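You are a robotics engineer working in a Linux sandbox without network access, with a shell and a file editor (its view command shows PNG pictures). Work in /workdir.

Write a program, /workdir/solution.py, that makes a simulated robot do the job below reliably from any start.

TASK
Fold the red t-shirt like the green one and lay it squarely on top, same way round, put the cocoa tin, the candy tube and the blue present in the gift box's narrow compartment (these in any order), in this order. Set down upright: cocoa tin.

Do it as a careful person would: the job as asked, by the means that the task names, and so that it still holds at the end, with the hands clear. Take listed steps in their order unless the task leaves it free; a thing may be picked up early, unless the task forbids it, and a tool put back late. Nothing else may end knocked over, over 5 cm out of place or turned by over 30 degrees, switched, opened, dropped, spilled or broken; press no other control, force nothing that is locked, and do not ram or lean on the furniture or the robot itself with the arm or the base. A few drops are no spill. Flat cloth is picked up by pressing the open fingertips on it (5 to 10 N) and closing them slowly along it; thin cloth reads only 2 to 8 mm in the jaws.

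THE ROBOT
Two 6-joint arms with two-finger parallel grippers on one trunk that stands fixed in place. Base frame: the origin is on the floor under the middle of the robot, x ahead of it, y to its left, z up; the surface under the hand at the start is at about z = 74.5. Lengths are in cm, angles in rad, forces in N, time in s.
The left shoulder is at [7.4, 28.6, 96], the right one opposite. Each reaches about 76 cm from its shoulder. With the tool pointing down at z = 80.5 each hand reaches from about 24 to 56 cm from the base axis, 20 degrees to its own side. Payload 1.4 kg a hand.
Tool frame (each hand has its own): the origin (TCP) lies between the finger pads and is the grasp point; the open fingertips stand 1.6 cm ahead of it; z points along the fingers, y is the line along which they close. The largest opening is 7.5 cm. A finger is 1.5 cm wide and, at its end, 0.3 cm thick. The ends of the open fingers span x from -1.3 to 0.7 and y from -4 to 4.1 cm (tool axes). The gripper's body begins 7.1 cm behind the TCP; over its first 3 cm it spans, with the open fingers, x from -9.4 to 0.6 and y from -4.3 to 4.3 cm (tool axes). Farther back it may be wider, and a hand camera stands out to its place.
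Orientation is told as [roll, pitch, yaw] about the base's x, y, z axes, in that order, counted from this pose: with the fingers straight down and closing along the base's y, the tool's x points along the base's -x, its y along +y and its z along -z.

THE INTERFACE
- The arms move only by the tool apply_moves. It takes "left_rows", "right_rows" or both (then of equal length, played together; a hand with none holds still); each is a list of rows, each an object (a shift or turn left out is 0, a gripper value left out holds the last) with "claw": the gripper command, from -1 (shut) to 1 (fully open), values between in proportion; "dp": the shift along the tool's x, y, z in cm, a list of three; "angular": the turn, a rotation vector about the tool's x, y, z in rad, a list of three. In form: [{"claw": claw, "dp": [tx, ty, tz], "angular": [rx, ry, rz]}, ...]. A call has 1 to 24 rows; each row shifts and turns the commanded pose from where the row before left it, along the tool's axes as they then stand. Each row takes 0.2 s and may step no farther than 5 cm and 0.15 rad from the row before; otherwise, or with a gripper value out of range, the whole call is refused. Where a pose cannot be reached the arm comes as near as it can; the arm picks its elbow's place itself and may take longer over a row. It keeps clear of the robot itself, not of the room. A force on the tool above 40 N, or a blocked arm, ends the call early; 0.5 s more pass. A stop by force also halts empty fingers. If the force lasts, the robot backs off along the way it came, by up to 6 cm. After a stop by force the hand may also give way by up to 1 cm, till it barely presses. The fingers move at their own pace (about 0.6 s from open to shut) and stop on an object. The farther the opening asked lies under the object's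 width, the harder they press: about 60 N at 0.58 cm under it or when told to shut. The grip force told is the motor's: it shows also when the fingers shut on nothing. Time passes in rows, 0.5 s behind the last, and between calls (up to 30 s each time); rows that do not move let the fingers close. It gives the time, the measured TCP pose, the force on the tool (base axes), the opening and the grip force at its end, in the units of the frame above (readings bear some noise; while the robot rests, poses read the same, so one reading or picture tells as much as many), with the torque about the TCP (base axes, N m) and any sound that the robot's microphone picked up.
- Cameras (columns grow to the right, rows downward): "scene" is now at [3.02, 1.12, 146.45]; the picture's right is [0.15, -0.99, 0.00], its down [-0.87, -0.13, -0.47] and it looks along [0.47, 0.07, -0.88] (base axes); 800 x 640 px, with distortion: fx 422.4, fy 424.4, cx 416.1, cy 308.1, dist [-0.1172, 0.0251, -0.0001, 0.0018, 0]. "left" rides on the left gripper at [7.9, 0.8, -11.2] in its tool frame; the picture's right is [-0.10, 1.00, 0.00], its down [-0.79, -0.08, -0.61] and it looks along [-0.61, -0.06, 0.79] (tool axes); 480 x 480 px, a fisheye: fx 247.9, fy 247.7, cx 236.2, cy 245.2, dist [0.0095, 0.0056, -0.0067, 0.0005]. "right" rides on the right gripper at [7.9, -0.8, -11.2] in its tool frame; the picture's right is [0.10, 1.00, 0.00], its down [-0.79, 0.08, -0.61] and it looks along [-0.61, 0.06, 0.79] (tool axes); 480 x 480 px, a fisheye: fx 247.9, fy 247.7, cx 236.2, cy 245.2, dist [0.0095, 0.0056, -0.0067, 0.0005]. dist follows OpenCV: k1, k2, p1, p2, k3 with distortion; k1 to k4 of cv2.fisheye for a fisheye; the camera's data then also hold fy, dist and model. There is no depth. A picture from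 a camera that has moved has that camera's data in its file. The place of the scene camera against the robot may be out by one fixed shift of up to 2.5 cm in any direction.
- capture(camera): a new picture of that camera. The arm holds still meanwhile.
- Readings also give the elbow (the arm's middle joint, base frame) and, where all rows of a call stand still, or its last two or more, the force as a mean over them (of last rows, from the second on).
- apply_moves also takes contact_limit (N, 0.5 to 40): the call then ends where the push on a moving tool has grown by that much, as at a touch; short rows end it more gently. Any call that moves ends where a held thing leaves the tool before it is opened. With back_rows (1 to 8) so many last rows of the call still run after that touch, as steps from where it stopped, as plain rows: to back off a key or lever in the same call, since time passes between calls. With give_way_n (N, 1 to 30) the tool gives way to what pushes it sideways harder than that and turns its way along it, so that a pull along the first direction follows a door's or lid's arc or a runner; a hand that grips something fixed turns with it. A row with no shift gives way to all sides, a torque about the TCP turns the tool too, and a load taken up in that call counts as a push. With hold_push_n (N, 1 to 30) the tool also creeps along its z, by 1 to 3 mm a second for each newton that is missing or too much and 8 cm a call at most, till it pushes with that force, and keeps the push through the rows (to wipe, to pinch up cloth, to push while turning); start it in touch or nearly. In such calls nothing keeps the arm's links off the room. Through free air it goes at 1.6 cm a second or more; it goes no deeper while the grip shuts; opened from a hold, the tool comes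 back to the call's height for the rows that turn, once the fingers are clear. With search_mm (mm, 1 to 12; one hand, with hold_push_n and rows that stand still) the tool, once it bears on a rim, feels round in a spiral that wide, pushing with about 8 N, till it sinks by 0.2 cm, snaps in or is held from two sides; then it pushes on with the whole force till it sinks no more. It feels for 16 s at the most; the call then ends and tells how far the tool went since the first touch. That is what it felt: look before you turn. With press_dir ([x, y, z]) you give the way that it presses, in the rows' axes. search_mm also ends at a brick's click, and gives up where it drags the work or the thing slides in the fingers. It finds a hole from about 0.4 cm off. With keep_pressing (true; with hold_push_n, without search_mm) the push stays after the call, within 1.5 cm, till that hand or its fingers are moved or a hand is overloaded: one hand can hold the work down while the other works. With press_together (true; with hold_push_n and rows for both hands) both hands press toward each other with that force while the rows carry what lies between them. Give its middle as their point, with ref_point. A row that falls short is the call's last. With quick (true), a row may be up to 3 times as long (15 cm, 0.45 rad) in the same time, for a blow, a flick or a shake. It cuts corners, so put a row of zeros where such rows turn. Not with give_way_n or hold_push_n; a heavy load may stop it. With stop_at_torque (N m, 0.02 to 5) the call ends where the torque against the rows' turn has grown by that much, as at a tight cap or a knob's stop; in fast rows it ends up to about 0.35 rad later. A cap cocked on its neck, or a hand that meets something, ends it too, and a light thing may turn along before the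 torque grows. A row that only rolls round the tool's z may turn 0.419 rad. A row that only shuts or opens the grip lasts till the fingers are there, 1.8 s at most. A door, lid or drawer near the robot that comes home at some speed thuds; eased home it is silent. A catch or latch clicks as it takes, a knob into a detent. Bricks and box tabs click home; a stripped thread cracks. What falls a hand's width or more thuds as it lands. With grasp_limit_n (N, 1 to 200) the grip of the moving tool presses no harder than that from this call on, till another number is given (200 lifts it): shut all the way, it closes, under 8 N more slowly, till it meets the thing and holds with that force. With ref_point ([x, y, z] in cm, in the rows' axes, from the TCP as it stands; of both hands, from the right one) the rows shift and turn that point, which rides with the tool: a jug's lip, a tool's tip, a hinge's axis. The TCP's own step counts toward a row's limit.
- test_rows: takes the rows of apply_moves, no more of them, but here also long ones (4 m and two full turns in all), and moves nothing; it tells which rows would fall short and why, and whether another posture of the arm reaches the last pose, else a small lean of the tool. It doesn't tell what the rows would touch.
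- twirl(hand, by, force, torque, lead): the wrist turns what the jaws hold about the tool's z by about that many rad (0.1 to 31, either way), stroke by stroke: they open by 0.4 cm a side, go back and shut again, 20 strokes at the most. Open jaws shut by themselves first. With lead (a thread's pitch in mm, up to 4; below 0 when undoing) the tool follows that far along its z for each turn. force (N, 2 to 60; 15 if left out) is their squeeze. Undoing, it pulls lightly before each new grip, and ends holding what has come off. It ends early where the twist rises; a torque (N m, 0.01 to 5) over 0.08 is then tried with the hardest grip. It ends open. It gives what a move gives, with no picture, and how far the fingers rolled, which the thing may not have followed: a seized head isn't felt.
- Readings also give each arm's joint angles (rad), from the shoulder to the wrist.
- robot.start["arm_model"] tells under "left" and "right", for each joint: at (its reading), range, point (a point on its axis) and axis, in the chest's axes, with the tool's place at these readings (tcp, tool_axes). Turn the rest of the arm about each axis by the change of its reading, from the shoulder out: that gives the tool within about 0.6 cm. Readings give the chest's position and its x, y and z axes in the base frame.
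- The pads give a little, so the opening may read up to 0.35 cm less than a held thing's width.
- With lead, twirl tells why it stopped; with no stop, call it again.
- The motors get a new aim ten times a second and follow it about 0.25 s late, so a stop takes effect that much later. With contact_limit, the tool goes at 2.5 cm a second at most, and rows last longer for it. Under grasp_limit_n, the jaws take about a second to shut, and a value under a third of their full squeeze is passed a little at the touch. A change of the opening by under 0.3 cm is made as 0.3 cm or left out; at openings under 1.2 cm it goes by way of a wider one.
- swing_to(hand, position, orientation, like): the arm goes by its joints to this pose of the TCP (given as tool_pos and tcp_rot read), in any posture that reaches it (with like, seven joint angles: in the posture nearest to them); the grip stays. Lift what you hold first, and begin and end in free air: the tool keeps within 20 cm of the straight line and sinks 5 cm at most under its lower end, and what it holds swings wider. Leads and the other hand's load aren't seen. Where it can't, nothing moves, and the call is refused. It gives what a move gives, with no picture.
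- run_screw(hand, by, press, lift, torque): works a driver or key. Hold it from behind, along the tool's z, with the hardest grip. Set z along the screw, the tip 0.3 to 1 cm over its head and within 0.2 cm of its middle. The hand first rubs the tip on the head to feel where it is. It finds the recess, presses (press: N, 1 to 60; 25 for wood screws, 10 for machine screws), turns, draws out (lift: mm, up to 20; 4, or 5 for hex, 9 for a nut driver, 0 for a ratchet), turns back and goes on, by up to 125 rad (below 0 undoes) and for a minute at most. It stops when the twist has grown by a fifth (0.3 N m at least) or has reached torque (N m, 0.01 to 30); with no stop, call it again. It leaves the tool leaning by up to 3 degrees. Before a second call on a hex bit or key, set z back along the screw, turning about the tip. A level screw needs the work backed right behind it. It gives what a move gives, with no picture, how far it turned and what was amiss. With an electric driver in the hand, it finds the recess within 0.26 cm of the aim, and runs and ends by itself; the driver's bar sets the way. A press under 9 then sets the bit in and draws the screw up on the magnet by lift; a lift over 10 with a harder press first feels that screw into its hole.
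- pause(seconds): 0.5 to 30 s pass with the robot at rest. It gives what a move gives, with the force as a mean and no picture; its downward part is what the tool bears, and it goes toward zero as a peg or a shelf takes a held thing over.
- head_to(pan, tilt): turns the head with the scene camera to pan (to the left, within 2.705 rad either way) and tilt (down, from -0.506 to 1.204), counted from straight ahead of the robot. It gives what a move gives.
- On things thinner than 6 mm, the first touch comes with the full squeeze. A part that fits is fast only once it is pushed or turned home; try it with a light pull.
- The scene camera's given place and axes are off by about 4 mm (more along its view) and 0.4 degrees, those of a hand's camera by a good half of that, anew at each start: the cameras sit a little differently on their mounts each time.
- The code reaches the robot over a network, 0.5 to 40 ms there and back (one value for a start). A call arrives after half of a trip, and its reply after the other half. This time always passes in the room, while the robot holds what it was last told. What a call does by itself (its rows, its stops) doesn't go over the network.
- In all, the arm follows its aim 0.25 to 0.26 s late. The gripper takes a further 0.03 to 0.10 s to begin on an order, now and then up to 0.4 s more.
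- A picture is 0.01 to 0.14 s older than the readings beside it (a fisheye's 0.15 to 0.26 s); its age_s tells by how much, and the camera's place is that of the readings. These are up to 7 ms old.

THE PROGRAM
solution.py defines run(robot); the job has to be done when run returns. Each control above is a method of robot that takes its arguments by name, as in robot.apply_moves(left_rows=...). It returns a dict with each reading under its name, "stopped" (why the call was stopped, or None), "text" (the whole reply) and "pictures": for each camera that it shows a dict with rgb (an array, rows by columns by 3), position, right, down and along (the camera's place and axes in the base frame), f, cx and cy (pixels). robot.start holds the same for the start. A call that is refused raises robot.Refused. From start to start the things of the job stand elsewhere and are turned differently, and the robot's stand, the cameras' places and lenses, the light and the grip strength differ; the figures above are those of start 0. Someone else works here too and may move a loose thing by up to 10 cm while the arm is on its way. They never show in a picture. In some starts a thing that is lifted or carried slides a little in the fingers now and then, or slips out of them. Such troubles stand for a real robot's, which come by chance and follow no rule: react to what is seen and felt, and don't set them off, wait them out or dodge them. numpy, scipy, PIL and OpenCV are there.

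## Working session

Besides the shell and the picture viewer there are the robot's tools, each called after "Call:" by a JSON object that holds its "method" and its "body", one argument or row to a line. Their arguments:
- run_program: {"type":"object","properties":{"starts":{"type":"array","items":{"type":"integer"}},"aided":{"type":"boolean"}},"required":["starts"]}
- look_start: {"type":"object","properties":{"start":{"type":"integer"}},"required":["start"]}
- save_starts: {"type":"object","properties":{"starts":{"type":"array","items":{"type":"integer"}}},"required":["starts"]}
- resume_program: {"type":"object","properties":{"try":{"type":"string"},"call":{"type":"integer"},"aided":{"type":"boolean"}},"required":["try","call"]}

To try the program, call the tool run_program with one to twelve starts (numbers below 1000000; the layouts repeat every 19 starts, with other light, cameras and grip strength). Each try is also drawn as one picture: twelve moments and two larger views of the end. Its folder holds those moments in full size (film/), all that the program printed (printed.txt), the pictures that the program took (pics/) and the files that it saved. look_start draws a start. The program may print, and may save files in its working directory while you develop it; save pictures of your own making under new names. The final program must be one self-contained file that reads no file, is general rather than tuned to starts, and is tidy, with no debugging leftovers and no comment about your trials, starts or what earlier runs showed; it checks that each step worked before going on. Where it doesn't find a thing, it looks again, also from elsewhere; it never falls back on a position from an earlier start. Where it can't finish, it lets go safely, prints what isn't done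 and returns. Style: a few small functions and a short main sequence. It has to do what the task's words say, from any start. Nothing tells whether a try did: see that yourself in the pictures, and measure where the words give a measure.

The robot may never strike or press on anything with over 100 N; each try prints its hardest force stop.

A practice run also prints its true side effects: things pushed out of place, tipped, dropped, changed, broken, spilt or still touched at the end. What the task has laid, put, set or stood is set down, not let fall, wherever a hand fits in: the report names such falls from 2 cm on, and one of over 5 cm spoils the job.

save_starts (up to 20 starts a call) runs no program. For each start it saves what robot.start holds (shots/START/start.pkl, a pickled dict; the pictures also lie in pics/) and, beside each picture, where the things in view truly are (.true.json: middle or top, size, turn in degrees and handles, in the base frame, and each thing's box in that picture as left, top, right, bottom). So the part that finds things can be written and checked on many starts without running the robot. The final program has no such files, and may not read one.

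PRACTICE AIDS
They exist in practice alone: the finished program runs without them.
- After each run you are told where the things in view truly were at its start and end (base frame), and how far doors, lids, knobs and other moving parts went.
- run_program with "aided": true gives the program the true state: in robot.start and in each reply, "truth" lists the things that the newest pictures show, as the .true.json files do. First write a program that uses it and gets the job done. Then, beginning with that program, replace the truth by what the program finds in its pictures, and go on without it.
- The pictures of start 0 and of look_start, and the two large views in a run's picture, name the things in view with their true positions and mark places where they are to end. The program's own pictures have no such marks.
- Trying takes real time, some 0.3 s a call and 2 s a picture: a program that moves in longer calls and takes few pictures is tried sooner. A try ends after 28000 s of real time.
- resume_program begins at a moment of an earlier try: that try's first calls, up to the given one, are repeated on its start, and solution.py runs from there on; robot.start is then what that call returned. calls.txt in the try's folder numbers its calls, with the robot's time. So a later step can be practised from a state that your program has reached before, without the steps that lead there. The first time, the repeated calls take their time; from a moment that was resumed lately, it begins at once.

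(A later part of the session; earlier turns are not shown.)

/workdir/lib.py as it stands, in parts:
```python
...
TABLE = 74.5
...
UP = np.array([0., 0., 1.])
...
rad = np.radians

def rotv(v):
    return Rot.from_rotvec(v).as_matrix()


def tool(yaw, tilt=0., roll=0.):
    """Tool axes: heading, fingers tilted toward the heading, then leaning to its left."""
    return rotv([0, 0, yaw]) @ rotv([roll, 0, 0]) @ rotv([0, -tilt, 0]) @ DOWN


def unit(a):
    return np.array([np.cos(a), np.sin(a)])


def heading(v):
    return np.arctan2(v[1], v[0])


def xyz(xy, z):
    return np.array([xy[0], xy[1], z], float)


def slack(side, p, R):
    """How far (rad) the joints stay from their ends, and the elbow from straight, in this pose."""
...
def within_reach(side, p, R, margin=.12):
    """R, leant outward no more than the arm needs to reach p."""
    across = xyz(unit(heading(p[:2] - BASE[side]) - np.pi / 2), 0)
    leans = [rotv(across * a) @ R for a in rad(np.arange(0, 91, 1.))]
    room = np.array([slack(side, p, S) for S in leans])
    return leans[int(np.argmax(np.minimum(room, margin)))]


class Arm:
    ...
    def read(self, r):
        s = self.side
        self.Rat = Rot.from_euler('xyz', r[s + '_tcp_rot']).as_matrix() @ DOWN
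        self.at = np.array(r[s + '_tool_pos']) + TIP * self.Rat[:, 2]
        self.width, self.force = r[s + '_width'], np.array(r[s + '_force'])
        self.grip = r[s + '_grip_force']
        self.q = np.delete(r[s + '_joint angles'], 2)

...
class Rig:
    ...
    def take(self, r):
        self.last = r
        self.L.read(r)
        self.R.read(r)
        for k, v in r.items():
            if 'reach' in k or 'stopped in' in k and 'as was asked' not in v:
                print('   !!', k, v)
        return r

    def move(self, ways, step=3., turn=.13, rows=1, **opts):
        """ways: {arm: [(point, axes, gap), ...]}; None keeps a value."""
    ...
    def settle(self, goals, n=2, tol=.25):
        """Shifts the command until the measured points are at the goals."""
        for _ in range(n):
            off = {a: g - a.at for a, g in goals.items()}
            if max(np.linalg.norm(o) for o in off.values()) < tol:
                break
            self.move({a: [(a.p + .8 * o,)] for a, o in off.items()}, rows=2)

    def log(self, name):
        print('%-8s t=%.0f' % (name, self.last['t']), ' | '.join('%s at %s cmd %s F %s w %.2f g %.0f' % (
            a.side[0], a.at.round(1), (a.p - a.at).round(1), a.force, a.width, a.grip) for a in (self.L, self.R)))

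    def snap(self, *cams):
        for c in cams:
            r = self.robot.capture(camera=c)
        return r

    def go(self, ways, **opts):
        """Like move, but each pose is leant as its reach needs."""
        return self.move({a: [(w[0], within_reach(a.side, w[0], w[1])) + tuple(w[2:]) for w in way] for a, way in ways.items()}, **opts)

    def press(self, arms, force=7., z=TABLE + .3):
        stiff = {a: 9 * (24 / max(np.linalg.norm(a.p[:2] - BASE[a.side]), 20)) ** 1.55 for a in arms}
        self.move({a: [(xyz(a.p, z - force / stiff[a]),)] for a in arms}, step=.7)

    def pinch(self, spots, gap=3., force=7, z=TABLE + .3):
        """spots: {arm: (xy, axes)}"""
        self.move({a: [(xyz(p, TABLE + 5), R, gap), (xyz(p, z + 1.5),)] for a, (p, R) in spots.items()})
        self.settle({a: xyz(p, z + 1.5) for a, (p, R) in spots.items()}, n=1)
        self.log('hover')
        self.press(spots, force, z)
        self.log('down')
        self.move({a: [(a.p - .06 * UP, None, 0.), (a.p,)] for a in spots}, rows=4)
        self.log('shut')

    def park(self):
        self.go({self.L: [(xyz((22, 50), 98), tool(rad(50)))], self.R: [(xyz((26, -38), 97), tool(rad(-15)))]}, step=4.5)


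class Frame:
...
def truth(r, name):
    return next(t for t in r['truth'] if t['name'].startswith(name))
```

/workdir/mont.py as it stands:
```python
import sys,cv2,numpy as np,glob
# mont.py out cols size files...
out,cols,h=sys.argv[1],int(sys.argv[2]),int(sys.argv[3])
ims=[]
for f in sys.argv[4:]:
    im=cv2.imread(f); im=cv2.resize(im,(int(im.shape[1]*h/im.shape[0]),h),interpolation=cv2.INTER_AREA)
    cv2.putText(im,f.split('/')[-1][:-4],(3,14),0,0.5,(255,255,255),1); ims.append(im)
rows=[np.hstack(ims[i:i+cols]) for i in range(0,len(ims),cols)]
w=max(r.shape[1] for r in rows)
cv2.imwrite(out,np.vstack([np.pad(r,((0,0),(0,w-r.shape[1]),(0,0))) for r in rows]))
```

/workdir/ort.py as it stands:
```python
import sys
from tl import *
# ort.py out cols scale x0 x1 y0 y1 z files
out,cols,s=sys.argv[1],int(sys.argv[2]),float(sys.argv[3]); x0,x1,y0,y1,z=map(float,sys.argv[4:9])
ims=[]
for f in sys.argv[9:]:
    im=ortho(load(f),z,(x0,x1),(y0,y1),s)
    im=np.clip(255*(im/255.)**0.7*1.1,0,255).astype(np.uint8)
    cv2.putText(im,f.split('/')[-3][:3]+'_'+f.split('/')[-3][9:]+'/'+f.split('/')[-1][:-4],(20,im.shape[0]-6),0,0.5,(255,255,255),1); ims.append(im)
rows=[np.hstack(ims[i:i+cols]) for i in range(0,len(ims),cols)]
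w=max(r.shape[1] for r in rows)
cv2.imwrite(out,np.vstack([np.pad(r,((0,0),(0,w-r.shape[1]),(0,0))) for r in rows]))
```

Call:
{"method": "run_program", "body": {
  "starts": [0,1,3],
  "aided": true
}}

```text
start 0: the program ran to its end; ended at 53 s after 33 calls; force stops 1, the hardest at 40 N; side effects: none; picture: runs/005_start0/film.png
truly, at the start (base frame, cm): red t-shirt middle [45.0, 32.1, 74.7], its own corners (two of the hem, then the upper outer ends) [[21.6, 15.8, 74.7], [22.1, 49.1, 74.7], [56.9, 57.1, 74.8], [56.1, 6.7, 74.8]], the middle of its top edge [65.3, 31.8, 74.7], 100% lying open; cocoa tin middle [37.2, -37.6, 77.5], turned -13.0 degrees; gift box's narrow compartment top [61.1, -13.6, 74.9], turned -89.0 degrees; candy tube middle [28.7, -40.2, 78.2], turned 169.0 degrees; blue present middle [52.3, -39.6, 76.3], turned -17.0 degrees; folded green t-shirt middle [42.9, -13.9, 75.9], turned -89.0 degrees; flat gift box middle [47.8, -13.8, 76.0], turned -89.0 degrees
truly, at the end (base frame, cm): red t-shirt middle [40.5, 38.0, 75.2], its own corners (two of the hem, then the upper outer ends) [[24.1, 38.1, 76.9], [50.0, 52.7, 76.3], [39.9, 61.3, 74.6], [49.2, 12.6, 75.0]], the middle of its top edge [54.0, 38.6, 74.7], 64% lying open; cocoa tin middle [37.2, -37.6, 77.5], turned -13.0 degrees; gift box's narrow compartment top [61.1, -13.6, 74.9], turned -89.0 degrees; candy tube middle [28.7, -40.2, 78.2], turned 169.0 degrees; blue present middle [52.3, -39.6, 76.3], turned -17.0 degrees; folded green t-shirt middle [42.9, -13.9, 75.9], turned -89.0 degrees; flat gift box middle [47.8, -13.8, 76.0], turned -89.0 degrees
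hover    t=7 l at [22.5 47.9 76.4] cmd [-0.1 -0.2 -0.4] F [ 0.5 -0.5  1.5] w 2.60 g 0 | r at [22.  17.3 76.2] cmd [-0.2 -0.3 -1.1] F [0.6 0.7 1.1] w 2.65 g 0
down     t=8 l at [22.6 48.  74.7] cmd [-0.1 -0.3 -0.7] F [-0.3  1.   6. ] w 2.59 g 0 | r at [22.  17.5 74.9] cmd [-0.2 -0.5 -2.5] F [-0.4 -1.4  7.6] w 2.65 g 0
shut     t=16 l at [23.1 47.9 74.7] cmd [-0.6 -0.2 -0.7] F [1.3 1.1 7.5] w 0.20 g 55 | r at [22.2 17.6 74.9] cmd [-0.5 -0.7 -2.5] F [-0.3 -2.   7.3] w 0.00 g 19
target [ 1.60077884 26.1197069 ]
up       t=20 l at [20.9 41.6 96.7] cmd [-0.3 -0.3  0.8] F [ 0.7  0.4 -1.2] w 0.20 g 55 | r at [20.5 11.  96.1] cmd [ 0.1 -0.   1.4] F [-0.5 -0.1 -0.8] w 0.00 g 19
upper [10.9245754  28.60851107] 12.891039117138288
there    t=25 l at [49.  53.3 76.1] cmd [ 0.1 -0.4 -0.7] F [-6.7 -3.6  0.4] w 0.20 g 55 | r at [55.6 23.7 76.8] cmd [ 0.  -0.4 -1.4] F [-4.9 -4.5  2.1] w 0.00 g 19
   !! stopped in row 3 (right hand) the force on the tool passed its limit at 40 N (the readings are from after the stop); the commanded pose is now the measured one
{'name': 'red t-shirt', 'centre': [40.6, 38.0, 75.2], 'corners': [[38.7, 61.7, 74.7], [23.6, 38.3, 76.1], [48.8, 11.5, 74.8], [56.7, 33.7, 74.7]], 'top_z': 77.9, 'own_corners': [[24.1, 38.2, 76.9], [50.0, 52.7, 76.3], [39.9, 61.3, 74.6], [49.8, 12.3, 74.8]], 'lies_open': 0.64, 'neck': [54.0, 38.6, 74.7]}
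hover    t=39 l at [45.8 13.7 76.5] cmd [ 0.1 -0.1 -1.7] F [-0.6 -0.8  0.2] w 2.79 g 0 | r at [ 26.  -37.3  98.3] cmd [ 0.  -0.7 -1.3] F [-0.9  0.8 -0.4] w 2.00 g 0
down     t=40 l at [46.  13.6 74.8] cmd [-0.1  0.  -1.9] F [-0.1 -0.6  1.8] w 2.79 g 0 | r at [ 26.  -37.3  98.3] cmd [ 0.  -0.7 -1.3] F [-0.9  0.9 -1.1] w 2.00 g 0
shut     t=43 l at [46.  13.6 74.7] cmd [-0.1  0.1 -1.8] F [0.7 0.8 3.1] w 0.00 g 59 | r at [ 26.  -37.3  98.3] cmd [ 0.  -0.7 -1.3] F [ 0.   0.1 -0.9] w 2.00 g 0
   !! stopped in row 4 (left hand) the held thing left the tool; the commanded pose is now the measured one
there    t=48 l at [40.7 38.5 77.4] cmd [ 0.1 -0.5 -0.4] F [0.2 0.4 0.2] w 0.00 g 46 | r at [ 26.  -37.3  98.3] cmd [-0.  -0.7 -1.3] F [ 0.2 -0.7 -0.9] w 2.00 g 0
{'name': 'red t-shirt', 'centre': [40.5, 38.0, 75.2], 'corners': [[38.7, 61.7, 74.7], [23.6, 38.3, 76.1], [48.1, 11.9, 74.9], [56.7, 33.6, 74.7]], 'top_z': 77.9, 'own_corners': [[24.1, 38.1, 76.9], [50.0, 52.7, 76.3], [39.9, 61.3, 74.6], [49.2, 12.6, 75.0]], 'lies_open': 0.64, 'neck': [54.0, 38.6, 74.7]}

start 1: the program ran to its end; ended at 58 s after 33 calls; force stops 0; side effects: none; picture: runs/005_start1/film.png
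truly, at the start (base frame, cm): red t-shirt middle [48.6, 35.6, 74.7], its own corners (two of the hem, then the upper outer ends) [[23.9, 21.3, 74.7], [27.2, 54.5, 74.7], [62.5, 59.6, 74.8], [57.6, 9.4, 74.8]], the middle of its top edge [68.8, 33.7, 74.7], 100% lying open; cocoa tin middle [33.6, -35.4, 77.5], turned -82.0 degrees; gift box's narrow compartment top [59.4, -17.8, 74.9], turned -92.0 degrees; candy tube middle [23.4, -30.9, 78.2], turned -173.0 degrees; blue present middle [43.1, -35.5, 76.3], turned 79.0 degrees; folded green t-shirt middle [41.3, -17.3, 75.9], turned -92.0 degrees; flat gift box middle [46.2, -17.4, 76.0], turned -92.0 degrees
truly, at the end (base frame, cm): red t-shirt middle [42.5, 26.5, 75.8], its own corners (two of the hem, then the upper outer ends) [[56.3, 19.9, 74.7], [28.5, 20.2, 76.7], [45.8, 51.1, 74.7], [44.6, 28.1, 76.6]], the middle of its top edge [55.5, 26.3, 74.7], 49% lying open; cocoa tin middle [33.6, -35.4, 77.5], turned -82.0 degrees; gift box's narrow compartment top [59.4, -17.8, 74.9], turned -92.0 degrees; candy tube middle [23.4, -30.9, 78.2], turned -173.0 degrees; blue present middle [43.1, -35.5, 76.3], turned 79.0 degrees; folded green t-shirt middle [41.3, -17.3, 75.9], turned -92.0 degrees; flat gift box middle [46.2, -17.4, 76.0], turned -92.0 degrees
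hover    t=8 l at [27.6 53.4 76.6] cmd [-0.3 -0.5 -0.8] F [0.7 0.1 1.8] w 2.66 g 0 | r at [24.5 22.5 75.8] cmd [-0.6  0.1 -0.9] F [0.9 1.2 0.6] w 2.59 g 0
down     t=9 l at [27.6 53.4 74.7] cmd [-0.3 -0.5 -1.1] F [ 0.2 -0.9  3.9] w 2.66 g 0 | r at [24.8 23.6 75.5] cmd [-0.9 -1.  -3.5] F [ 0.1 -1.4  6.6] w 2.59 g 0
shut     t=17 l at [28.2 53.4 74.7] cmd [-0.8 -0.4 -1.1] F [ 0.3 -0.4  7.1] w 0.00 g 40 | r at [24.8 24.2 75.5] cmd [-0.9 -1.6 -3.5] F [ 0.1 -1.3  7.9] w 0.30 g 53
target [ 3.908091   29.72397602]
up       t=20 l at [23.3 45.1 96.7] cmd [-0.4 -0.2  0.8] F [-1.   0.  -2.4] w 0.00 g 41 | r at [23.1 14.6 95.5] cmd [-0.2 -0.1  2. ] F [ 0.8  0.4 -0.8] w 0.26 g 53
upper [12.00249813 26.48362998] 0.6875163546391064
there    t=25 l at [55.1 42.5 77. ] cmd [-0.6 -0.3 -1.5] F [0.2 0.8 0.2] w 0.00 g 40 | r at [55.  12.5 76.8] cmd [-0.1 -0.5 -1.3] F [-4.6 -3.9  1.7] w 0.26 g 53
{'name': 'red t-shirt', 'centre': [42.8, 24.3, 75.2], 'corners': [[44.4, 52.0, 74.8], [26.9, 22.2, 75.4], [46.0, 1.0, 74.7], [57.4, 21.5, 74.7]], 'top_z': 78.1, 'own_corners': [[55.5, 10.5, 74.7], [29.0, 20.2, 76.7], [45.5, 51.4, 74.8], [47.0, 1.7, 74.6]], 'lies_open': 0.62, 'neck': [55.8, 26.9, 74.7]}
hover    t=39 l at [43.1  3.5 76.5] cmd [-0.2  0.5 -1.4] F [-0.1 -0.7  1.9] w 2.85 g 0 | r at [ 26.7 -37.9  97.1] cmd [-0.7 -0.1 -0.1] F [3.4 0.2 0.7] w 1.96 g 0
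down     t=40 l at [43.3  3.4 74.8] cmd [-0.3  0.7 -2. ] F [ 0.3 -0.2  5.7] w 2.85 g 0 | r at [ 26.7 -37.9  97.1] cmd [-0.7 -0.1 -0.1] F [2.5 1.  0.6] w 1.96 g 0
shut     t=47 l at [43.3  3.7 74.7] cmd [-0.3  0.4 -1.9] F [ 2.2 -0.7  6.8] w 0.18 g 38 | r at [ 26.6 -37.9  97.1] cmd [-0.6 -0.1 -0.1] F [2.3 0.6 0.6] w 1.96 g 0
there    t=53 l at [42.4 29.1 77.3] cmd [ 0.  -0.6 -0.3] F [0.8 0.9 0.5] w 0.18 g 37 | r at [ 26.6 -37.9  97.1] cmd [-0.6 -0.1 -0.1] F [ 1.4 -0.6  0.1] w 1.96 g 0
{'name': 'red t-shirt', 'centre': [42.5, 26.5, 75.8], 'corners': [[45.8, 51.1, 74.7], [36.3, 45.1, 74.9], [28.1, 17.8, 75.0], [54.9, 17.1, 74.9]], 'top_z': 79.7, 'own_corners': [[56.3, 19.9, 74.7], [28.5, 20.2, 76.7], [45.8, 51.1, 74.7], [44.6, 28.1, 76.6]], 'lies_open': 0.49, 'neck': [55.5, 26.3, 74.7]}

start 3: the program ran to its end; ended at 49 s after 33 calls; force stops 0; side effects: none; picture: runs/005_start3/film.png
truly, at the start (base frame, cm): red t-shirt middle [54.9, 36.4, 74.7], its own corners (two of the hem, then the upper outer ends) [[33.8, 17.2, 74.7], [30.0, 50.3, 74.7], [63.5, 62.7, 74.8], [69.2, 12.6, 74.8]], the middle of its top edge [75.1, 38.7, 74.7], 100% lying open; cocoa tin middle [51.3, -30.1, 77.5], turned 14.0 degrees; gift box's narrow compartment top [59.5, -9.4, 74.9], turned -91.0 degrees; candy tube middle [27.5, -27.6, 78.2], turned -157.0 degrees; blue present middle [37.7, -34.1, 76.3], turned -26.0 degrees; folded green t-shirt middle [41.4, -9.1, 75.9], turned -91.0 degrees; flat gift box middle [46.3, -9.2, 76.0], turned -91.0 degrees
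truly, at the end (base frame, cm): red t-shirt middle [48.8, 33.8, 75.4], its own corners (two of the hem, then the upper outer ends) [[59.7, 27.7, 75.6], [59.1, 47.2, 75.4], [49.7, 56.4, 74.7], [48.5, 34.9, 77.1]], the middle of its top edge [59.7, 31.6, 74.7], 44% lying open; cocoa tin middle [51.3, -30.1, 77.5], turned 14.0 degrees; gift box's narrow compartment top [59.5, -9.4, 74.9], turned -91.0 degrees; candy tube middle [27.5, -27.6, 78.2], turned -157.0 degrees; blue present middle [37.7, -34.1, 76.3], turned -26.0 degrees; folded green t-shirt middle [41.4, -9.1, 75.9], turned -91.0 degrees; flat gift box middle [46.3, -9.2, 76.0], turned -91.0 degrees
hover    t=7 l at [30.8 49.1 76.5] cmd [-0.3 -0.3 -0.7] F [ 0.3 -0.6  1.5] w 2.59 g 0 | r at [34.1 19.1 76.9] cmd [-0.2 -0.6 -1.9] F [-0.7  0.8  0.6] w 2.56 g 0
down     t=9 l at [30.7 49.1 74.7] cmd [-0.3 -0.3 -1.1] F [0.7 0.1 3.5] w 2.59 g 0 | r at [34.5 19.7 75.4] cmd [-0.5 -1.2 -3.5] F [-1.3 -1.3  5.3] w 2.56 g 0
shut     t=12 l at [31.1 49.1 74.7] cmd [-0.7 -0.3 -1. ] F [-0.5 -0.8  5.4] w 0.14 g 59 | r at [34.8 19.9 75.3] cmd [-0.8 -1.4 -3.4] F [-1.4 -1.9  8.2] w 0.18 g 57
target [10.00669573 30.42026303]
up       t=15 l at [29.2 45.7 96.3] cmd [-0.2 -0.1  1.2] F [-0.5  0.7 -1.7] w 0.14 g 59 | r at [29.1 15.6 95.3] cmd [-0.1 -0.4  2.2] F [-0.8 -0.7 -1.3] w 0.18 g 57
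upper [16.48665444 30.3054861 ] 2.633749233537384
there    t=20 l at [58.2 47.6 76.3] cmd [ 0.   0.  -0.8] F [-6.9 -2.2  0.8] w 0.18 g 59 | r at [59.4 17.4 76.9] cmd [ 0.3 -0.5 -1.4] F [-7.3 -4.7 -0.1] w 0.18 g 57
{'name': 'red t-shirt', 'centre': [49.1, 31.8, 75.0], 'corners': [[49.6, 56.9, 74.7], [40.0, 51.4, 74.9], [42.3, 11.1, 74.9], [52.6, 6.8, 74.7]], 'top_z': 76.7, 'own_corners': [[60.5, 16.8, 76.6], [59.1, 47.9, 75.4], [49.6, 56.9, 74.7], [52.6, 6.8, 74.7]], 'lies_open': 0.6, 'neck': [59.8, 32.4, 74.7]}
hover    t=35 l at [49.   8.6 76.8] cmd [-0.3  0.4 -1.7] F [-0.1  0.6  0.5] w 2.84 g 0 | r at [ 26.6 -37.7  96.8] cmd [-0.6 -0.3  0.2] F [2.  1.6 0.6] w 1.98 g 0
down     t=36 l at [49.1  8.5 74.7] cmd [-0.4  0.5 -2.2] F [ 1.8 -0.8  3.6] w 2.84 g 0 | r at [ 26.6 -37.7  96.8] cmd [-0.6 -0.3  0.2] F [2.6 1.1 0.6] w 1.98 g 0
shut     t=39 l at [49.1  8.5 74.7] cmd [-0.4  0.6 -2.1] F [-1.4  0.3  6.3] w 0.22 g 55 | r at [ 26.5 -37.7  96.8] cmd [-0.5 -0.3  0.2] F [2.2 1.  1.3] w 1.98 g 0
there    t=44 l at [47.2 34.1 77.6] cmd [ 0.1 -0.4 -0.6] F [-0.3 -0.6  1.7] w 0.18 g 54 | r at [ 26.5 -37.7  96.8] cmd [-0.5 -0.3  0.2] F [2.7 1.1 0.8] w 1.98 g 0
{'name': 'red t-shirt', 'centre': [48.8, 33.8, 75.4], 'corners': [[49.7, 56.4, 74.7], [40.0, 50.9, 74.9], [39.8, 21.0, 76.4], [61.6, 23.4, 75.1]], 'top_z': 78.0, 'own_corners': [[59.7, 27.7, 75.6], [59.1, 47.2, 75.4], [49.7, 56.4, 74.7], [48.5, 34.9, 77.1]], 'lies_open': 0.44, 'neck': [59.7, 31.6, 74.7]}
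```

```bash
cd /workdir; ls -la --time-style=full-iso runs/005_start*/printed.txt runs/005_start*/solution.py | cut -c30-; python3 mont.py v/a.png 5 330 $(ls runs/005_start3/pics/*.png | tail -n +4) $(ls runs/005_start0/pics/*.png | tail -n +4 | head -2) $(ls runs/005_start1/pics/*.png | tail -n +4| head -2);  python3 ort.py v/b.png 2 11 25 70 0 65 75 $(ls runs/005_start3/pics/*scene.png | sed -n '3p;5p')
```

```text
 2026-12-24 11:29:56.529442835 +0000 runs/005_start0/printed.txt
 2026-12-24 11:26:55.802941869 +0000 runs/005_start0/solution.py
 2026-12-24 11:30:33.509441174 +0000 runs/005_start1/printed.txt
 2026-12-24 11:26:53.854723477 +0000 runs/005_start1/solution.py
 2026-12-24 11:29:45.069443349 +0000 runs/005_start3/printed.txt
 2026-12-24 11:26:55.747225991 +0000 runs/005_start3/solution.py
```

View /workdir/v/a.png

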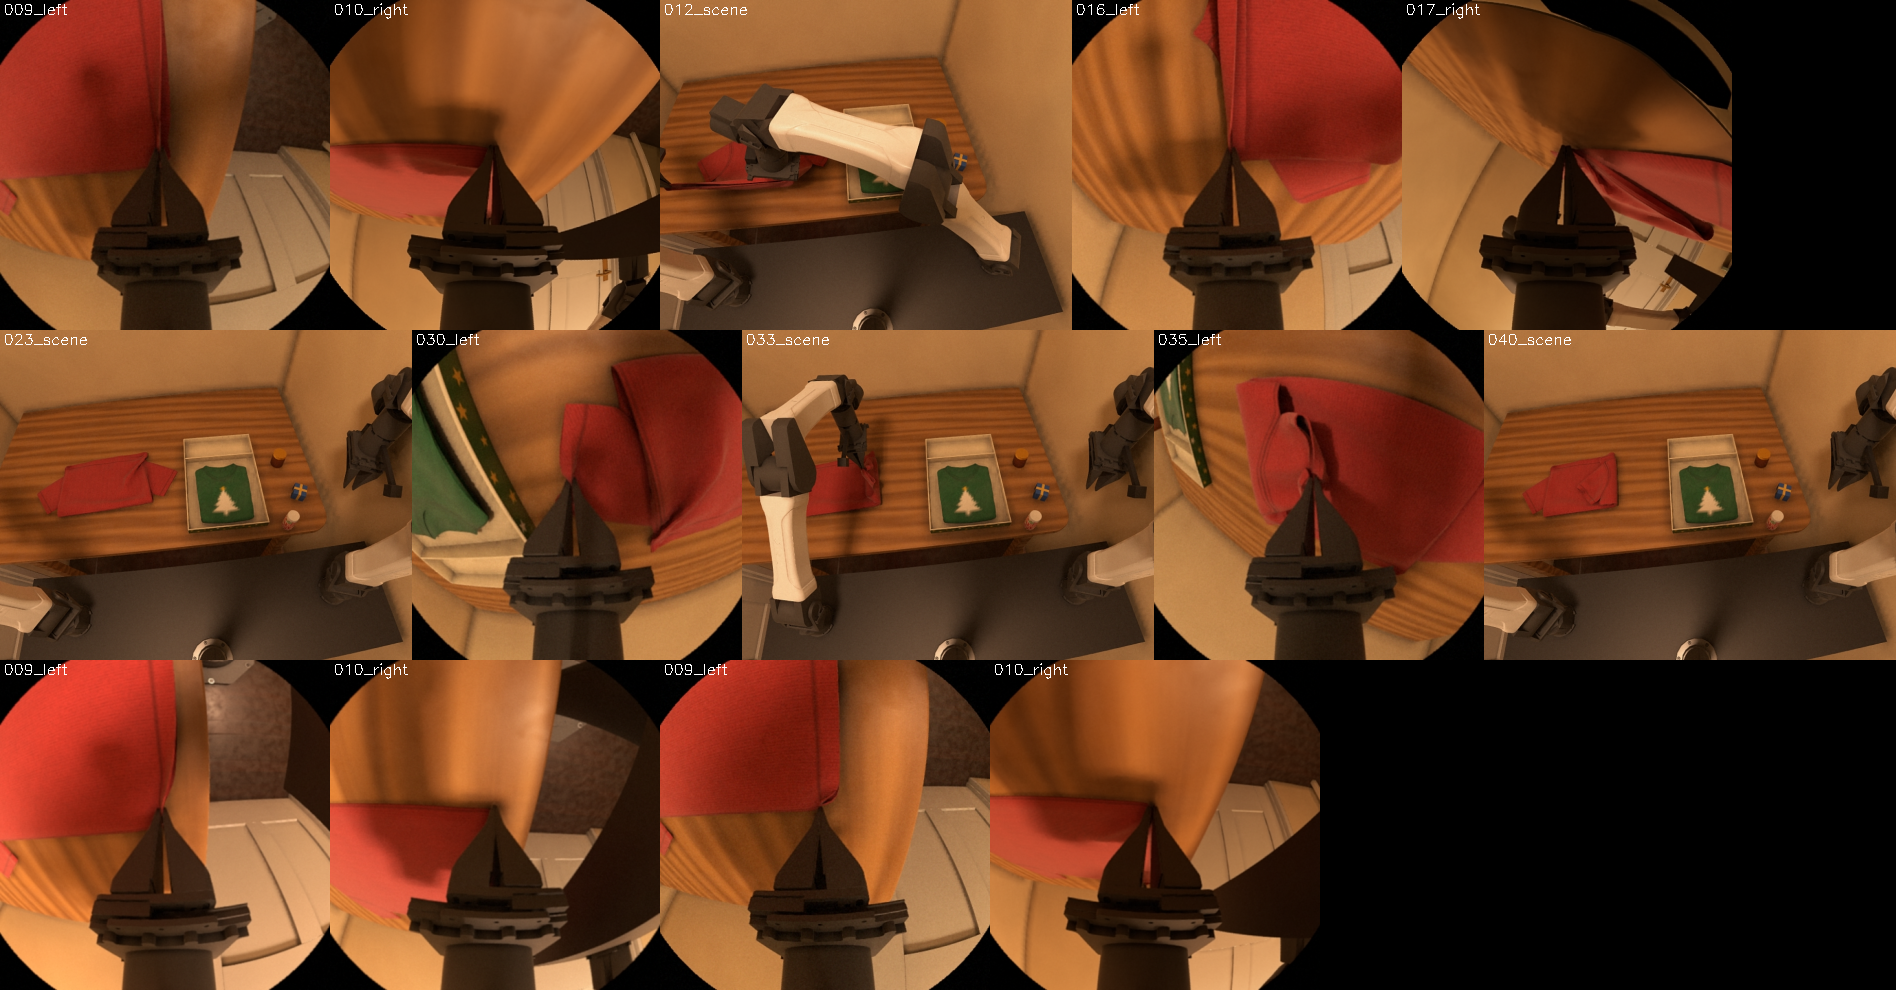

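View /workdir/v/b.png

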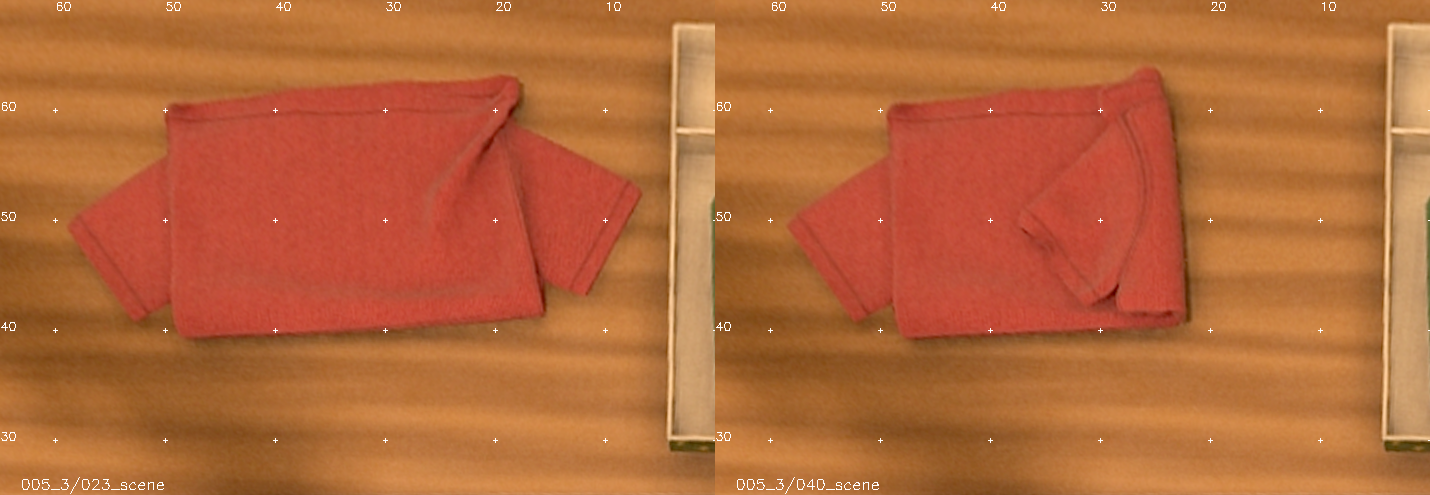

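```bash
cd /workdir
python3 - <<'E'
s=open('lib.py').read()
i=s.index('    def go(')
j=s.index('    def press(')
s=s[:i]+'''    def go(self, ways, step=3., margin=.12, **opts):
        """Like move, but each pose on the way is leant as its reach needs."""
        fine = {a: [] for a in ways}
        cur = {a: (a.p, a.R) for a in ways}
        for i in range(len(next(iter(ways.values())))):
            rv = {a: Rot.from_matrix(cur[a][1].T @ ways[a][i][1]).as_rotvec() for a in ways}
            n = int(np.ceil(max(max(np.linalg.norm(ways[a][i][0] - cur[a][0]) / step, np.linalg.norm(rv[a]) / .125, 1) for a in ways)))
            for a in ways:
                (p, R), w = cur[a], ways[a][i]
                for t in np.arange(1, n + 1) / n:
                    q = p + (w[0] - p) * t
                    fine[a].append((q, within_reach(a.side, q, R @ rotv(rv[a] * t), margin)) + tuple(w[2:]))
                cur[a] = w[:2]
        return self.move(fine, step=step * 1.01, **opts)

'''+s[j:]
s=s.replace("""        print('%-8s t=%.0f'""","""        say('%-8s t=%.0f'""").replace("""print('   !!', k, v)""","""say('   !!', k, v); print('!!', r['t'], k, v[:90])""")
s=s.replace('''def rotv(v):''','''def say(*a):
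    with open('log.txt', 'a') as f:
        print(*a, file=f)


def rotv(v):''')
i=s.index('    def pinch(')
j=s.index('    def park(')
s=s[:i]+'''    def pinch(self, spots, gap=3., force=7, z=TABLE + .3):
        """spots: {arm: (xy, axes)}"""
        self.move({a: [(xyz(p, z + 5), R, gap), (xyz(p, z + 2.2),)] for a, (p, R) in spots.items()})
        self.settle({a: xyz(p, z + 2.2) for a, (p, R) in spots.items()}, n=1)
        self.log('hover')
        self.press(spots, force, z)
        self.log('down')
        self.move({a: [(a.p - .2 * UP, None, 0.), (a.p,)] for a in spots}, rows=3)
        self.log('shut')

'''+s[j:]
open('lib.py','w').write(s)
E
cat > exp3.py <<'E'

def shirt_frame(r):
    c = np.array(truth(r, 'red')['own_corners'])[:, :2]
    return Frame((c[0] + c[1]) / 2, heading(c[1] - c[0]) - np.pi / 2)

def upper_frame(r):
    c = np.array(truth(r, 'red')['own_corners'])[:, :2]
    yaw = heading(c[2] - c[3]) - np.pi / 2
    return Frame((c[2] + c[3]) / 2 - 34.7 * unit(yaw), yaw)

def tilted(side, p, yaw, roll=0., margin=.2):
    return next((tool(yaw, rad(t), roll) for t in range(0, 45) if slack(side, xyz(p, 80), tool(yaw, rad(t), roll)) > margin), tool(yaw, rad(45), roll))

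def half_fold(g, S, box):
    L, R = g.L, g.R
    edge = min(S(0, 16.6)[0], S(0, -16.6)[0]) - 1
    V = {L: 14.8, R: -14.8}
    g.go({L: [(S(2, 14, 86), tool(S.yaw + rad(80)))], R: [(xyz((28, -5), 92), tool(rad(45), rad(10)))]}, step=4.5)
    g.go({R: [(S(2, -14, 84), tool(S.yaw + rad(85), rad(15)))]}, step=4.5)
    spots = {a: (S(.7, V[a] - .5 * (a is R)), tilted(a.side, S(.7, V[a]), S.yaw + rad(90))) for a in (L, R)}
    g.pinch(spots, gap=3.6)
    by = box(-7, 12.5)[1]
    xf = max(30, edge)
    T = Frame((xf - 22, max(by + 28, S(22, 0)[1] - 10)), 0.)
    say('target', T.o)
    Y = lambda f, roll=0: tool(f.yaw + rad(90), 0, rad(roll))
    g.go({a: [(S(.7, V[a], 80), spots[a][1]), (T(15, V[a], 88), Y(T)), (T(13.5, V[a], TABLE + 23), Y(T))] for a in (L, R)}, step=2.5)
    g.log('up'); r = g.snap('scene')
    U = upper_frame(r); say('upper', U.o, np.degrees(U.yaw))
    g.go({a: [(U(21, V[a], TABLE + 19), Y(U)), (U(31, V[a], TABLE + 11), Y(U, 15)), (U(38.5, V[a], TABLE + 4.5), Y(U, 30)), (U(40.5, V[a], TABLE + 2), Y(U, 30))] for a in (L, R)}, step=2.5)
    g.settle({a: U(40.5, V[a], TABLE + 2) for a in (L, R)}, n=1)
    g.log('there'); g.snap('left', 'right')
    g.move({a: [(None, None, 2.5)] for a in (L, R)})
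    g.go({L: [(L.p + xyz(U.u * 2, 1.5), L.R), (L.p + xyz(U.u * 2, 8), L.R)], R: [(R.p - 3 * R.R[:, 2] + UP, R.R), (R.p - 5 * R.R[:, 2] + 6 * UP, R.R)]}, step=1.5)
    g.go({L: [(L.p + 8 * UP, tool(rad(40)))], R: [(R.p + [-10, -12, 10], tool(rad(40)))]}, step=4.5)
    g.park()
    return g.snap('scene')

def side_fold(g, U):
    L = g.L
    p = U(31, -23.2 + 1.2)
    g.go({L: [(xyz(p, 86), tool(U.yaw - rad(20)))]}, step=4.5)
    g.pinch({L: (p, tool(U.yaw - rad(20)))}, gap=3.6)
    g.go({L: [(U(31, -20.5, TABLE + 5), tool(U.yaw - rad(10), 0, rad(10))), (U(31, -16, TABLE + 9.5), tool(U.yaw, 0, rad(5))), (U(31, -9.4, TABLE + 11), tool(U.yaw)),
              (U(31, -3, TABLE + 7.5), tool(U.yaw, 0, rad(-15))), (U(31, .5, TABLE + 2.5), tool(U.yaw + rad(10), 0, rad(-35)))]}, step=2)
    g.log('there')
    g.move({L: [(None, None, 2.5)]})
    g.go({L: [(L.p + xyz(U.v * 3, .7), L.R), (L.p + xyz(U.v * 4, 8), L.R)]}, step=1.5)
    g.park()
    return g.snap('scene')

def lay(g, U, G):
    """G: green centre frame"""
    L, R = g.L, g.R
    A = {L: 40., R: 25.}
    mid = 33.5
    g.go({L: [(U(A[L], -9, 86), tool(U.yaw))], R: [(xyz((26, -5), 90), tool(rad(30), rad(10)))]}, step=4.5)
    Rr = within_reach('right', U(A[R], -9, 80), tool(U.yaw + rad(10), 0, rad(15)), .2)
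    g.go({R: [(U(A[R], -9, 84), Rr)]}, step=4.5)
    spots = {L: (U(A[L], -9), tilted('left', U(A[L], -9), U.yaw, rad(8))), R: (U(A[R], -9), Rr)}
    g.pinch(spots, gap=5., z=TABLE + .5)
    g.snap('left', 'right')
    g.go({a: [(U(A[a], -8, 80), spots[a][1]), (U(A[a], -5, 92), tool(U.yaw))] for a in (L, R)}, step=2)
    g.log('lifted'); g.snap('left', 'right')
    z0 = 77.
    W = lambda v, h, roll=0: {a: (G(A[a] - mid, v, z0 + h), tool(G.yaw, rad(25) * (a is R), rad(roll))) for a in (L, R)}
    way = lambda *ws: {a: [w[a] for w in ws] for a in (L, R)}
    g.go(way({a: (U(A[a], -5, 110), tool(U.yaw, rad(25))) for a in (L, R)}, W(7.5, 34)), step=2.5)
    g.log('over'); g.snap('scene', 'right')
    g.go(way(W(6.5, 32), W(-8.5, 17)), step=1.5)
    g.settle({a: w[0] for a, w in W(-8.5, 17).items()}, n=1)
    g.log('hinge'); g.snap('scene', 'right')
    g.go(way(W(-8, 15.5), W(0, 10, -10), W(6, 4.5, -25), W(7.5, 2.5, -30)), step=1.5)
    g.settle({a: w[0] for a, w in W(7.5, 2.5).items()}, n=1)
    g.log('laid'); g.snap('left', 'right')
    g.move({a: [(None, None, 3.)] for a in (L, R)})
    g.go({a: [(a.p + xyz(G.v * 2.5, 1.5), a.R), (a.p + xyz(G.v * 3, 9), a.R)] for a in (L, R)}, step=1.5)
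    g.park()
    return g.snap('scene')

def run(robot):
    g = Rig(robot)
    b = truth(robot.start, 'flat gift')
    box = Frame(b['centre'], rad(b['yaw'] + 90))
    b = truth(robot.start, 'folded green')
    G = Frame(b['centre'], rad(b['yaw'] + 90))
    r = half_fold(g, shirt_frame(robot.start), box)
    say(truth(r, 'red'))
    U = upper_frame(r)
    r = side_fold(g, U)
    say(truth(r, 'red'))
    r = lay(g, U, G)
    say(truth(r, 'red'))
E
cat lib.py exp3.py > solution.py
```

```text
(no output)
```

Call:
{"method": "run_program", "body": {
  "starts": [0,1,3],
  "aided": true
}}

```text
start 0: the program ran to its end; ended at 94 s after 54 calls; force stops 1, the hardest at 100 N; side effects: none; picture: runs/006_start0/film.png
truly, at the start (base frame, cm): red t-shirt middle [45.0, 32.1, 74.7], its own corners (two of the hem, then the upper outer ends) [[21.6, 15.8, 74.7], [22.1, 49.1, 74.7], [56.9, 57.1, 74.8], [56.1, 6.7, 74.8]], the middle of its top edge [65.3, 31.8, 74.7], 100% lying open; cocoa tin middle [37.2, -37.6, 77.5], turned -13.0 degrees; gift box's narrow compartment top [61.1, -13.6, 74.9], turned -89.0 degrees; candy tube middle [28.7, -40.2, 78.2], turned 169.0 degrees; blue present middle [52.3, -39.6, 76.3], turned -17.0 degrees; folded green t-shirt middle [42.9, -13.9, 75.9], turned -89.0 degrees; flat gift box middle [47.8, -13.8, 76.0], turned -89.0 degrees
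truly, at the end (base frame, cm): red t-shirt middle [38.5, 29.3, 75.3], its own corners (two of the hem, then the upper outer ends) [[49.3, 22.6, 75.4], [47.6, 42.6, 77.5], [39.9, 51.9, 74.7], [38.6, 29.8, 76.6]], the middle of its top edge [49.2, 26.9, 74.7], 43% lying open; cocoa tin middle [37.2, -37.6, 77.5], turned -13.0 degrees; gift box's narrow compartment top [61.1, -13.8, 74.9], turned -89.0 degrees; candy tube middle [28.7, -40.2, 78.2], turned 169.0 degrees; blue present middle [52.3, -39.6, 76.3], turned -17.0 degrees; flat gift box middle [47.9, -14.0, 76.0], turned -89.0 degrees; folded green t-shirt middle [43.0, -14.2, 75.9], turned -89.0 degrees
!! 64.1 right hand out of reach, approached as far as the arm can row 6 (row 6: the arm would meet the other arm; short by 2.3 cm and 0.052 rad)
!! 65.4 right hand out of reach, approached as far as the arm can row 1 (row 1: the arm would meet the other arm; short by 1.4 cm and 0.0 rad)
!! 72.3 left hand out of reach, approached as far as the arm can row 11 (row 11: joint 4 at its end (1 is at the shoulder); short by 0.8 cm and 0.017 rad)
!! 73.2 right hand out of reach, approached as far as the arm can row 1 (row 1: the arm can't take that pose from this posture; short by 1.2 cm and 0.035 ra
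!! 81.3 left hand out of reach, approached as far as the arm can row 10 (row 10: the arm can't take that pose from this posture; short by 1.7 cm and 0.0 ra
!! 81.3 stopped in row 11 (left hand) the force on the tool passed its limit at 100 N (the readings are from after the stop); th
!! 90.3 right hand out of reach, approached as far as the arm can row 12 (row 12: the arm would meet the other arm; short by 0.6 cm and 0.017 rad)
!! 93.3 right hand out of reach, approached as far as the arm can row 3 (row 3: the arm would meet the other arm; short by 0.8 cm and 0.0 rad)
!! 94.3 left hand out of reach, approached as far as the arm can row 2 (row 2: the arm would meet the other arm; short by 3.4 cm and 0.052 rad)
!! 94.3 right hand out of reach, approached as far as the arm can row 2 (row 2: the arm would meet the other arm; short by 1.9 cm and 0.035 rad)
!! 94.3 stopped in row 2 (left hand) the arm was blocked (arm near the other arm); the commanded pose is now the measured one

start 1: the program ran to its end; ended at 98 s after 54 calls; force stops 1, the hardest at 90 N; side effects: none; picture: runs/006_start1/film.png
truly, at the start (base frame, cm): red t-shirt middle [48.6, 35.6, 74.7], its own corners (two of the hem, then the upper outer ends) [[23.9, 21.3, 74.7], [27.2, 54.5, 74.7], [62.5, 59.6, 74.8], [57.6, 9.4, 74.8]], the middle of its top edge [68.8, 33.7, 74.7], 100% lying open; cocoa tin middle [33.6, -35.4, 77.5], turned -82.0 degrees; gift box's narrow compartment top [59.4, -17.8, 74.9], turned -92.0 degrees; candy tube middle [23.4, -30.9, 78.2], turned -173.0 degrees; blue present middle [43.1, -35.5, 76.3], turned 79.0 degrees; folded green t-shirt middle [41.3, -17.3, 75.9], turned -92.0 degrees; flat gift box middle [46.2, -17.4, 76.0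], turned -92.0 degrees
truly, at the end (base frame, cm): red t-shirt middle [39.0, 25.7, 75.3], its own corners (two of the hem, then the upper outer ends) [[52.2, 13.5, 76.2], [49.0, 38.2, 76.4], [40.6, 49.5, 74.7], [40.4, 22.6, 77.9]], the middle of its top edge [49.7, 24.4, 74.7], 47% lying open; cocoa tin middle [33.6, -35.4, 77.5], turned -82.0 degrees; candy tube middle [23.4, -30.9, 78.2], turned -173.0 degrees; blue present middle [43.1, -35.5, 76.3], turned 79.0 degrees; folded green t-shirt middle [41.3, -17.3, 75.9], turned -92.0 degrees; flat gift box middle [46.2, -17.4, 76.0], turned -92.0 degrees
!! 38.9 stopped in row 9 (right hand) the arm was blocked (forearm on something outside); the commanded pose is now the measured
!! 66.8 right hand out of reach, approached as far as the arm can row 6 (row 6: the arm would meet the other arm; short by 2.9 cm and 0.052 rad)
!! 67.5 right hand out of reach, approached as far as the arm can row 1 (row 1: the arm would meet the other arm; short by 1.4 cm and 0.0 rad)
!! 74.5 left hand out of reach, approached as far as the arm can row 9 (row 9: joint 4 at its end (1 is at the shoulder); short by 0.6 cm and 0.0 rad)
!! 75.7 right hand out of reach, approached as far as the arm can row 1 (row 1: the arm can't take that pose from this posture; short by 0.6 cm and 0.017 ra
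!! 83.5 left hand out of reach, approached as far as the arm can row 9 (row 9: the arm can't take that pose from this posture; short by 0.6 cm and 0.0 rad)
!! 83.5 stopped in row 10 (left hand) the force on the tool passed its limit at 90 N (the readings are from after the stop); the
!! 98.5 left hand out of reach, approached as far as the arm can row 2 (row 2: the arm would meet the other arm; short by 3.4 cm and 0.052 rad)

start 3: the program ran to its end; ended at 92 s after 56 calls; force stops 0; side effects: none; picture: runs/006_start3/film.png
truly, at the start (base frame, cm): red t-shirt middle [54.9, 36.4, 74.7], its own corners (two of the hem, then the upper outer ends) [[33.8, 17.2, 74.7], [30.0, 50.3, 74.7], [63.5, 62.7, 74.8], [69.2, 12.6, 74.8]], the middle of its top edge [75.1, 38.7, 74.7], 100% lying open; cocoa tin middle [51.3, -30.1, 77.5], turned 14.0 degrees; gift box's narrow compartment top [59.5, -9.4, 74.9], turned -91.0 degrees; candy tube middle [27.5, -27.6, 78.2], turned -157.0 degrees; blue present middle [37.7, -34.1, 76.3], turned -26.0 degrees; folded green t-shirt middle [41.4, -9.1, 75.9], turned -91.0 degrees; flat gift box middle [46.3, -9.2, 76.0], turned -91.0 degrees
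truly, at the end (base frame, cm): red t-shirt middle [40.8, 43.8, 75.1], its own corners (two of the hem, then the upper outer ends) [[24.6, 39.1, 74.8], [46.4, 59.9, 76.3], [37.6, 67.8, 74.6], [53.8, 20.4, 74.7]], the middle of its top edge [54.4, 47.1, 74.7], 66% lying open; cocoa tin middle [51.3, -30.1, 77.5], turned 14.0 degrees; gift box's narrow compartment top [59.5, -9.4, 74.9], turned -91.0 degrees; candy tube middle [27.5, -27.6, 78.2], turned -157.0 degrees; blue present middle [37.7, -34.1, 76.3], turned -26.0 degrees; folded green t-shirt middle [41.4, -9.1, 75.9], turned -91.0 degrees
!! 29.2 right hand out of reach, approached as far as the arm can row 18 (row 18: the arm is stretched; short by 2.0 cm and 0.052 rad)
!! 30.1 right hand out of reach, approached as far as the arm can row 1 (row 1: the arm is stretched; short by 2.5 cm and 0.0 rad)
!! 36.9 left hand out of reach, approached as far as the arm can row 12 (row 12: joint 4 at its end (1 is at the shoulder); short by 0.6 cm and 0.087 rad)
!! 40.1 left hand out of reach, approached as far as the arm can row 13 (row 13: joint 4 at its end (1 is at the shoulder); short by 1.1 cm and 0.017 rad)
!! 41.9 left hand out of reach, approached as far as the arm can row 6 (row 6: joint 4 at its end (1 is at the shoulder); short by 4.1 cm and 0.087 rad)
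!! 58.2 left hand out of reach, approached as far as the arm can row 3 (row 3: joint 4 at its end (1 is at the shoulder); short by 0.5 cm and 0.017 rad)
!! 66.6 left hand out of reach, approached as far as the arm can row 1 (row 1: the arm can't take that pose from this posture; short by 0.5 cm and 0.0 rad)
!! 74.6 right hand out of reach, approached as far as the arm can row 6 (row 6: the arm would meet the other arm; short by 0.4 cm and 0.017 rad)
!! 82.4 left hand out of reach, approached as far as the arm can row 6 (row 6: the arm is stretched; short by 0.9 cm and 0.0 rad)
!! 87.0 right hand out of reach, approached as far as the arm can row 19 (row 19: the arm is stretched; short by 1.4 cm and 0.0 rad)
!! 88.0 right hand out of reach, approached as far as the arm can row 2 (row 2: the arm is stretched; short by 0.8 cm and 0.0 rad)
!! 88.7 right hand out of reach, approached as far as the arm can row 1 (row 1: the arm is stretched; short by 1.4 cm and 0.035 rad)
!! 89.4 right hand out of reach, approached as far as the arm can row 1 (row 1: the arm is stretched; short by 2.0 cm and 0.0 rad)
!! 91.6 left hand out of reach, approached as far as the arm can row 3 (row 3: joint 4 at its end (1 is at the shoulder); short by 0.4 cm and 0.122 rad)
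!! 92.4 left hand out of reach, approached as far as the arm can row 1 (row 1: joint 4 at its end (1 is at the shoulder); short by 3.3 cm and 0.052 rad)
```

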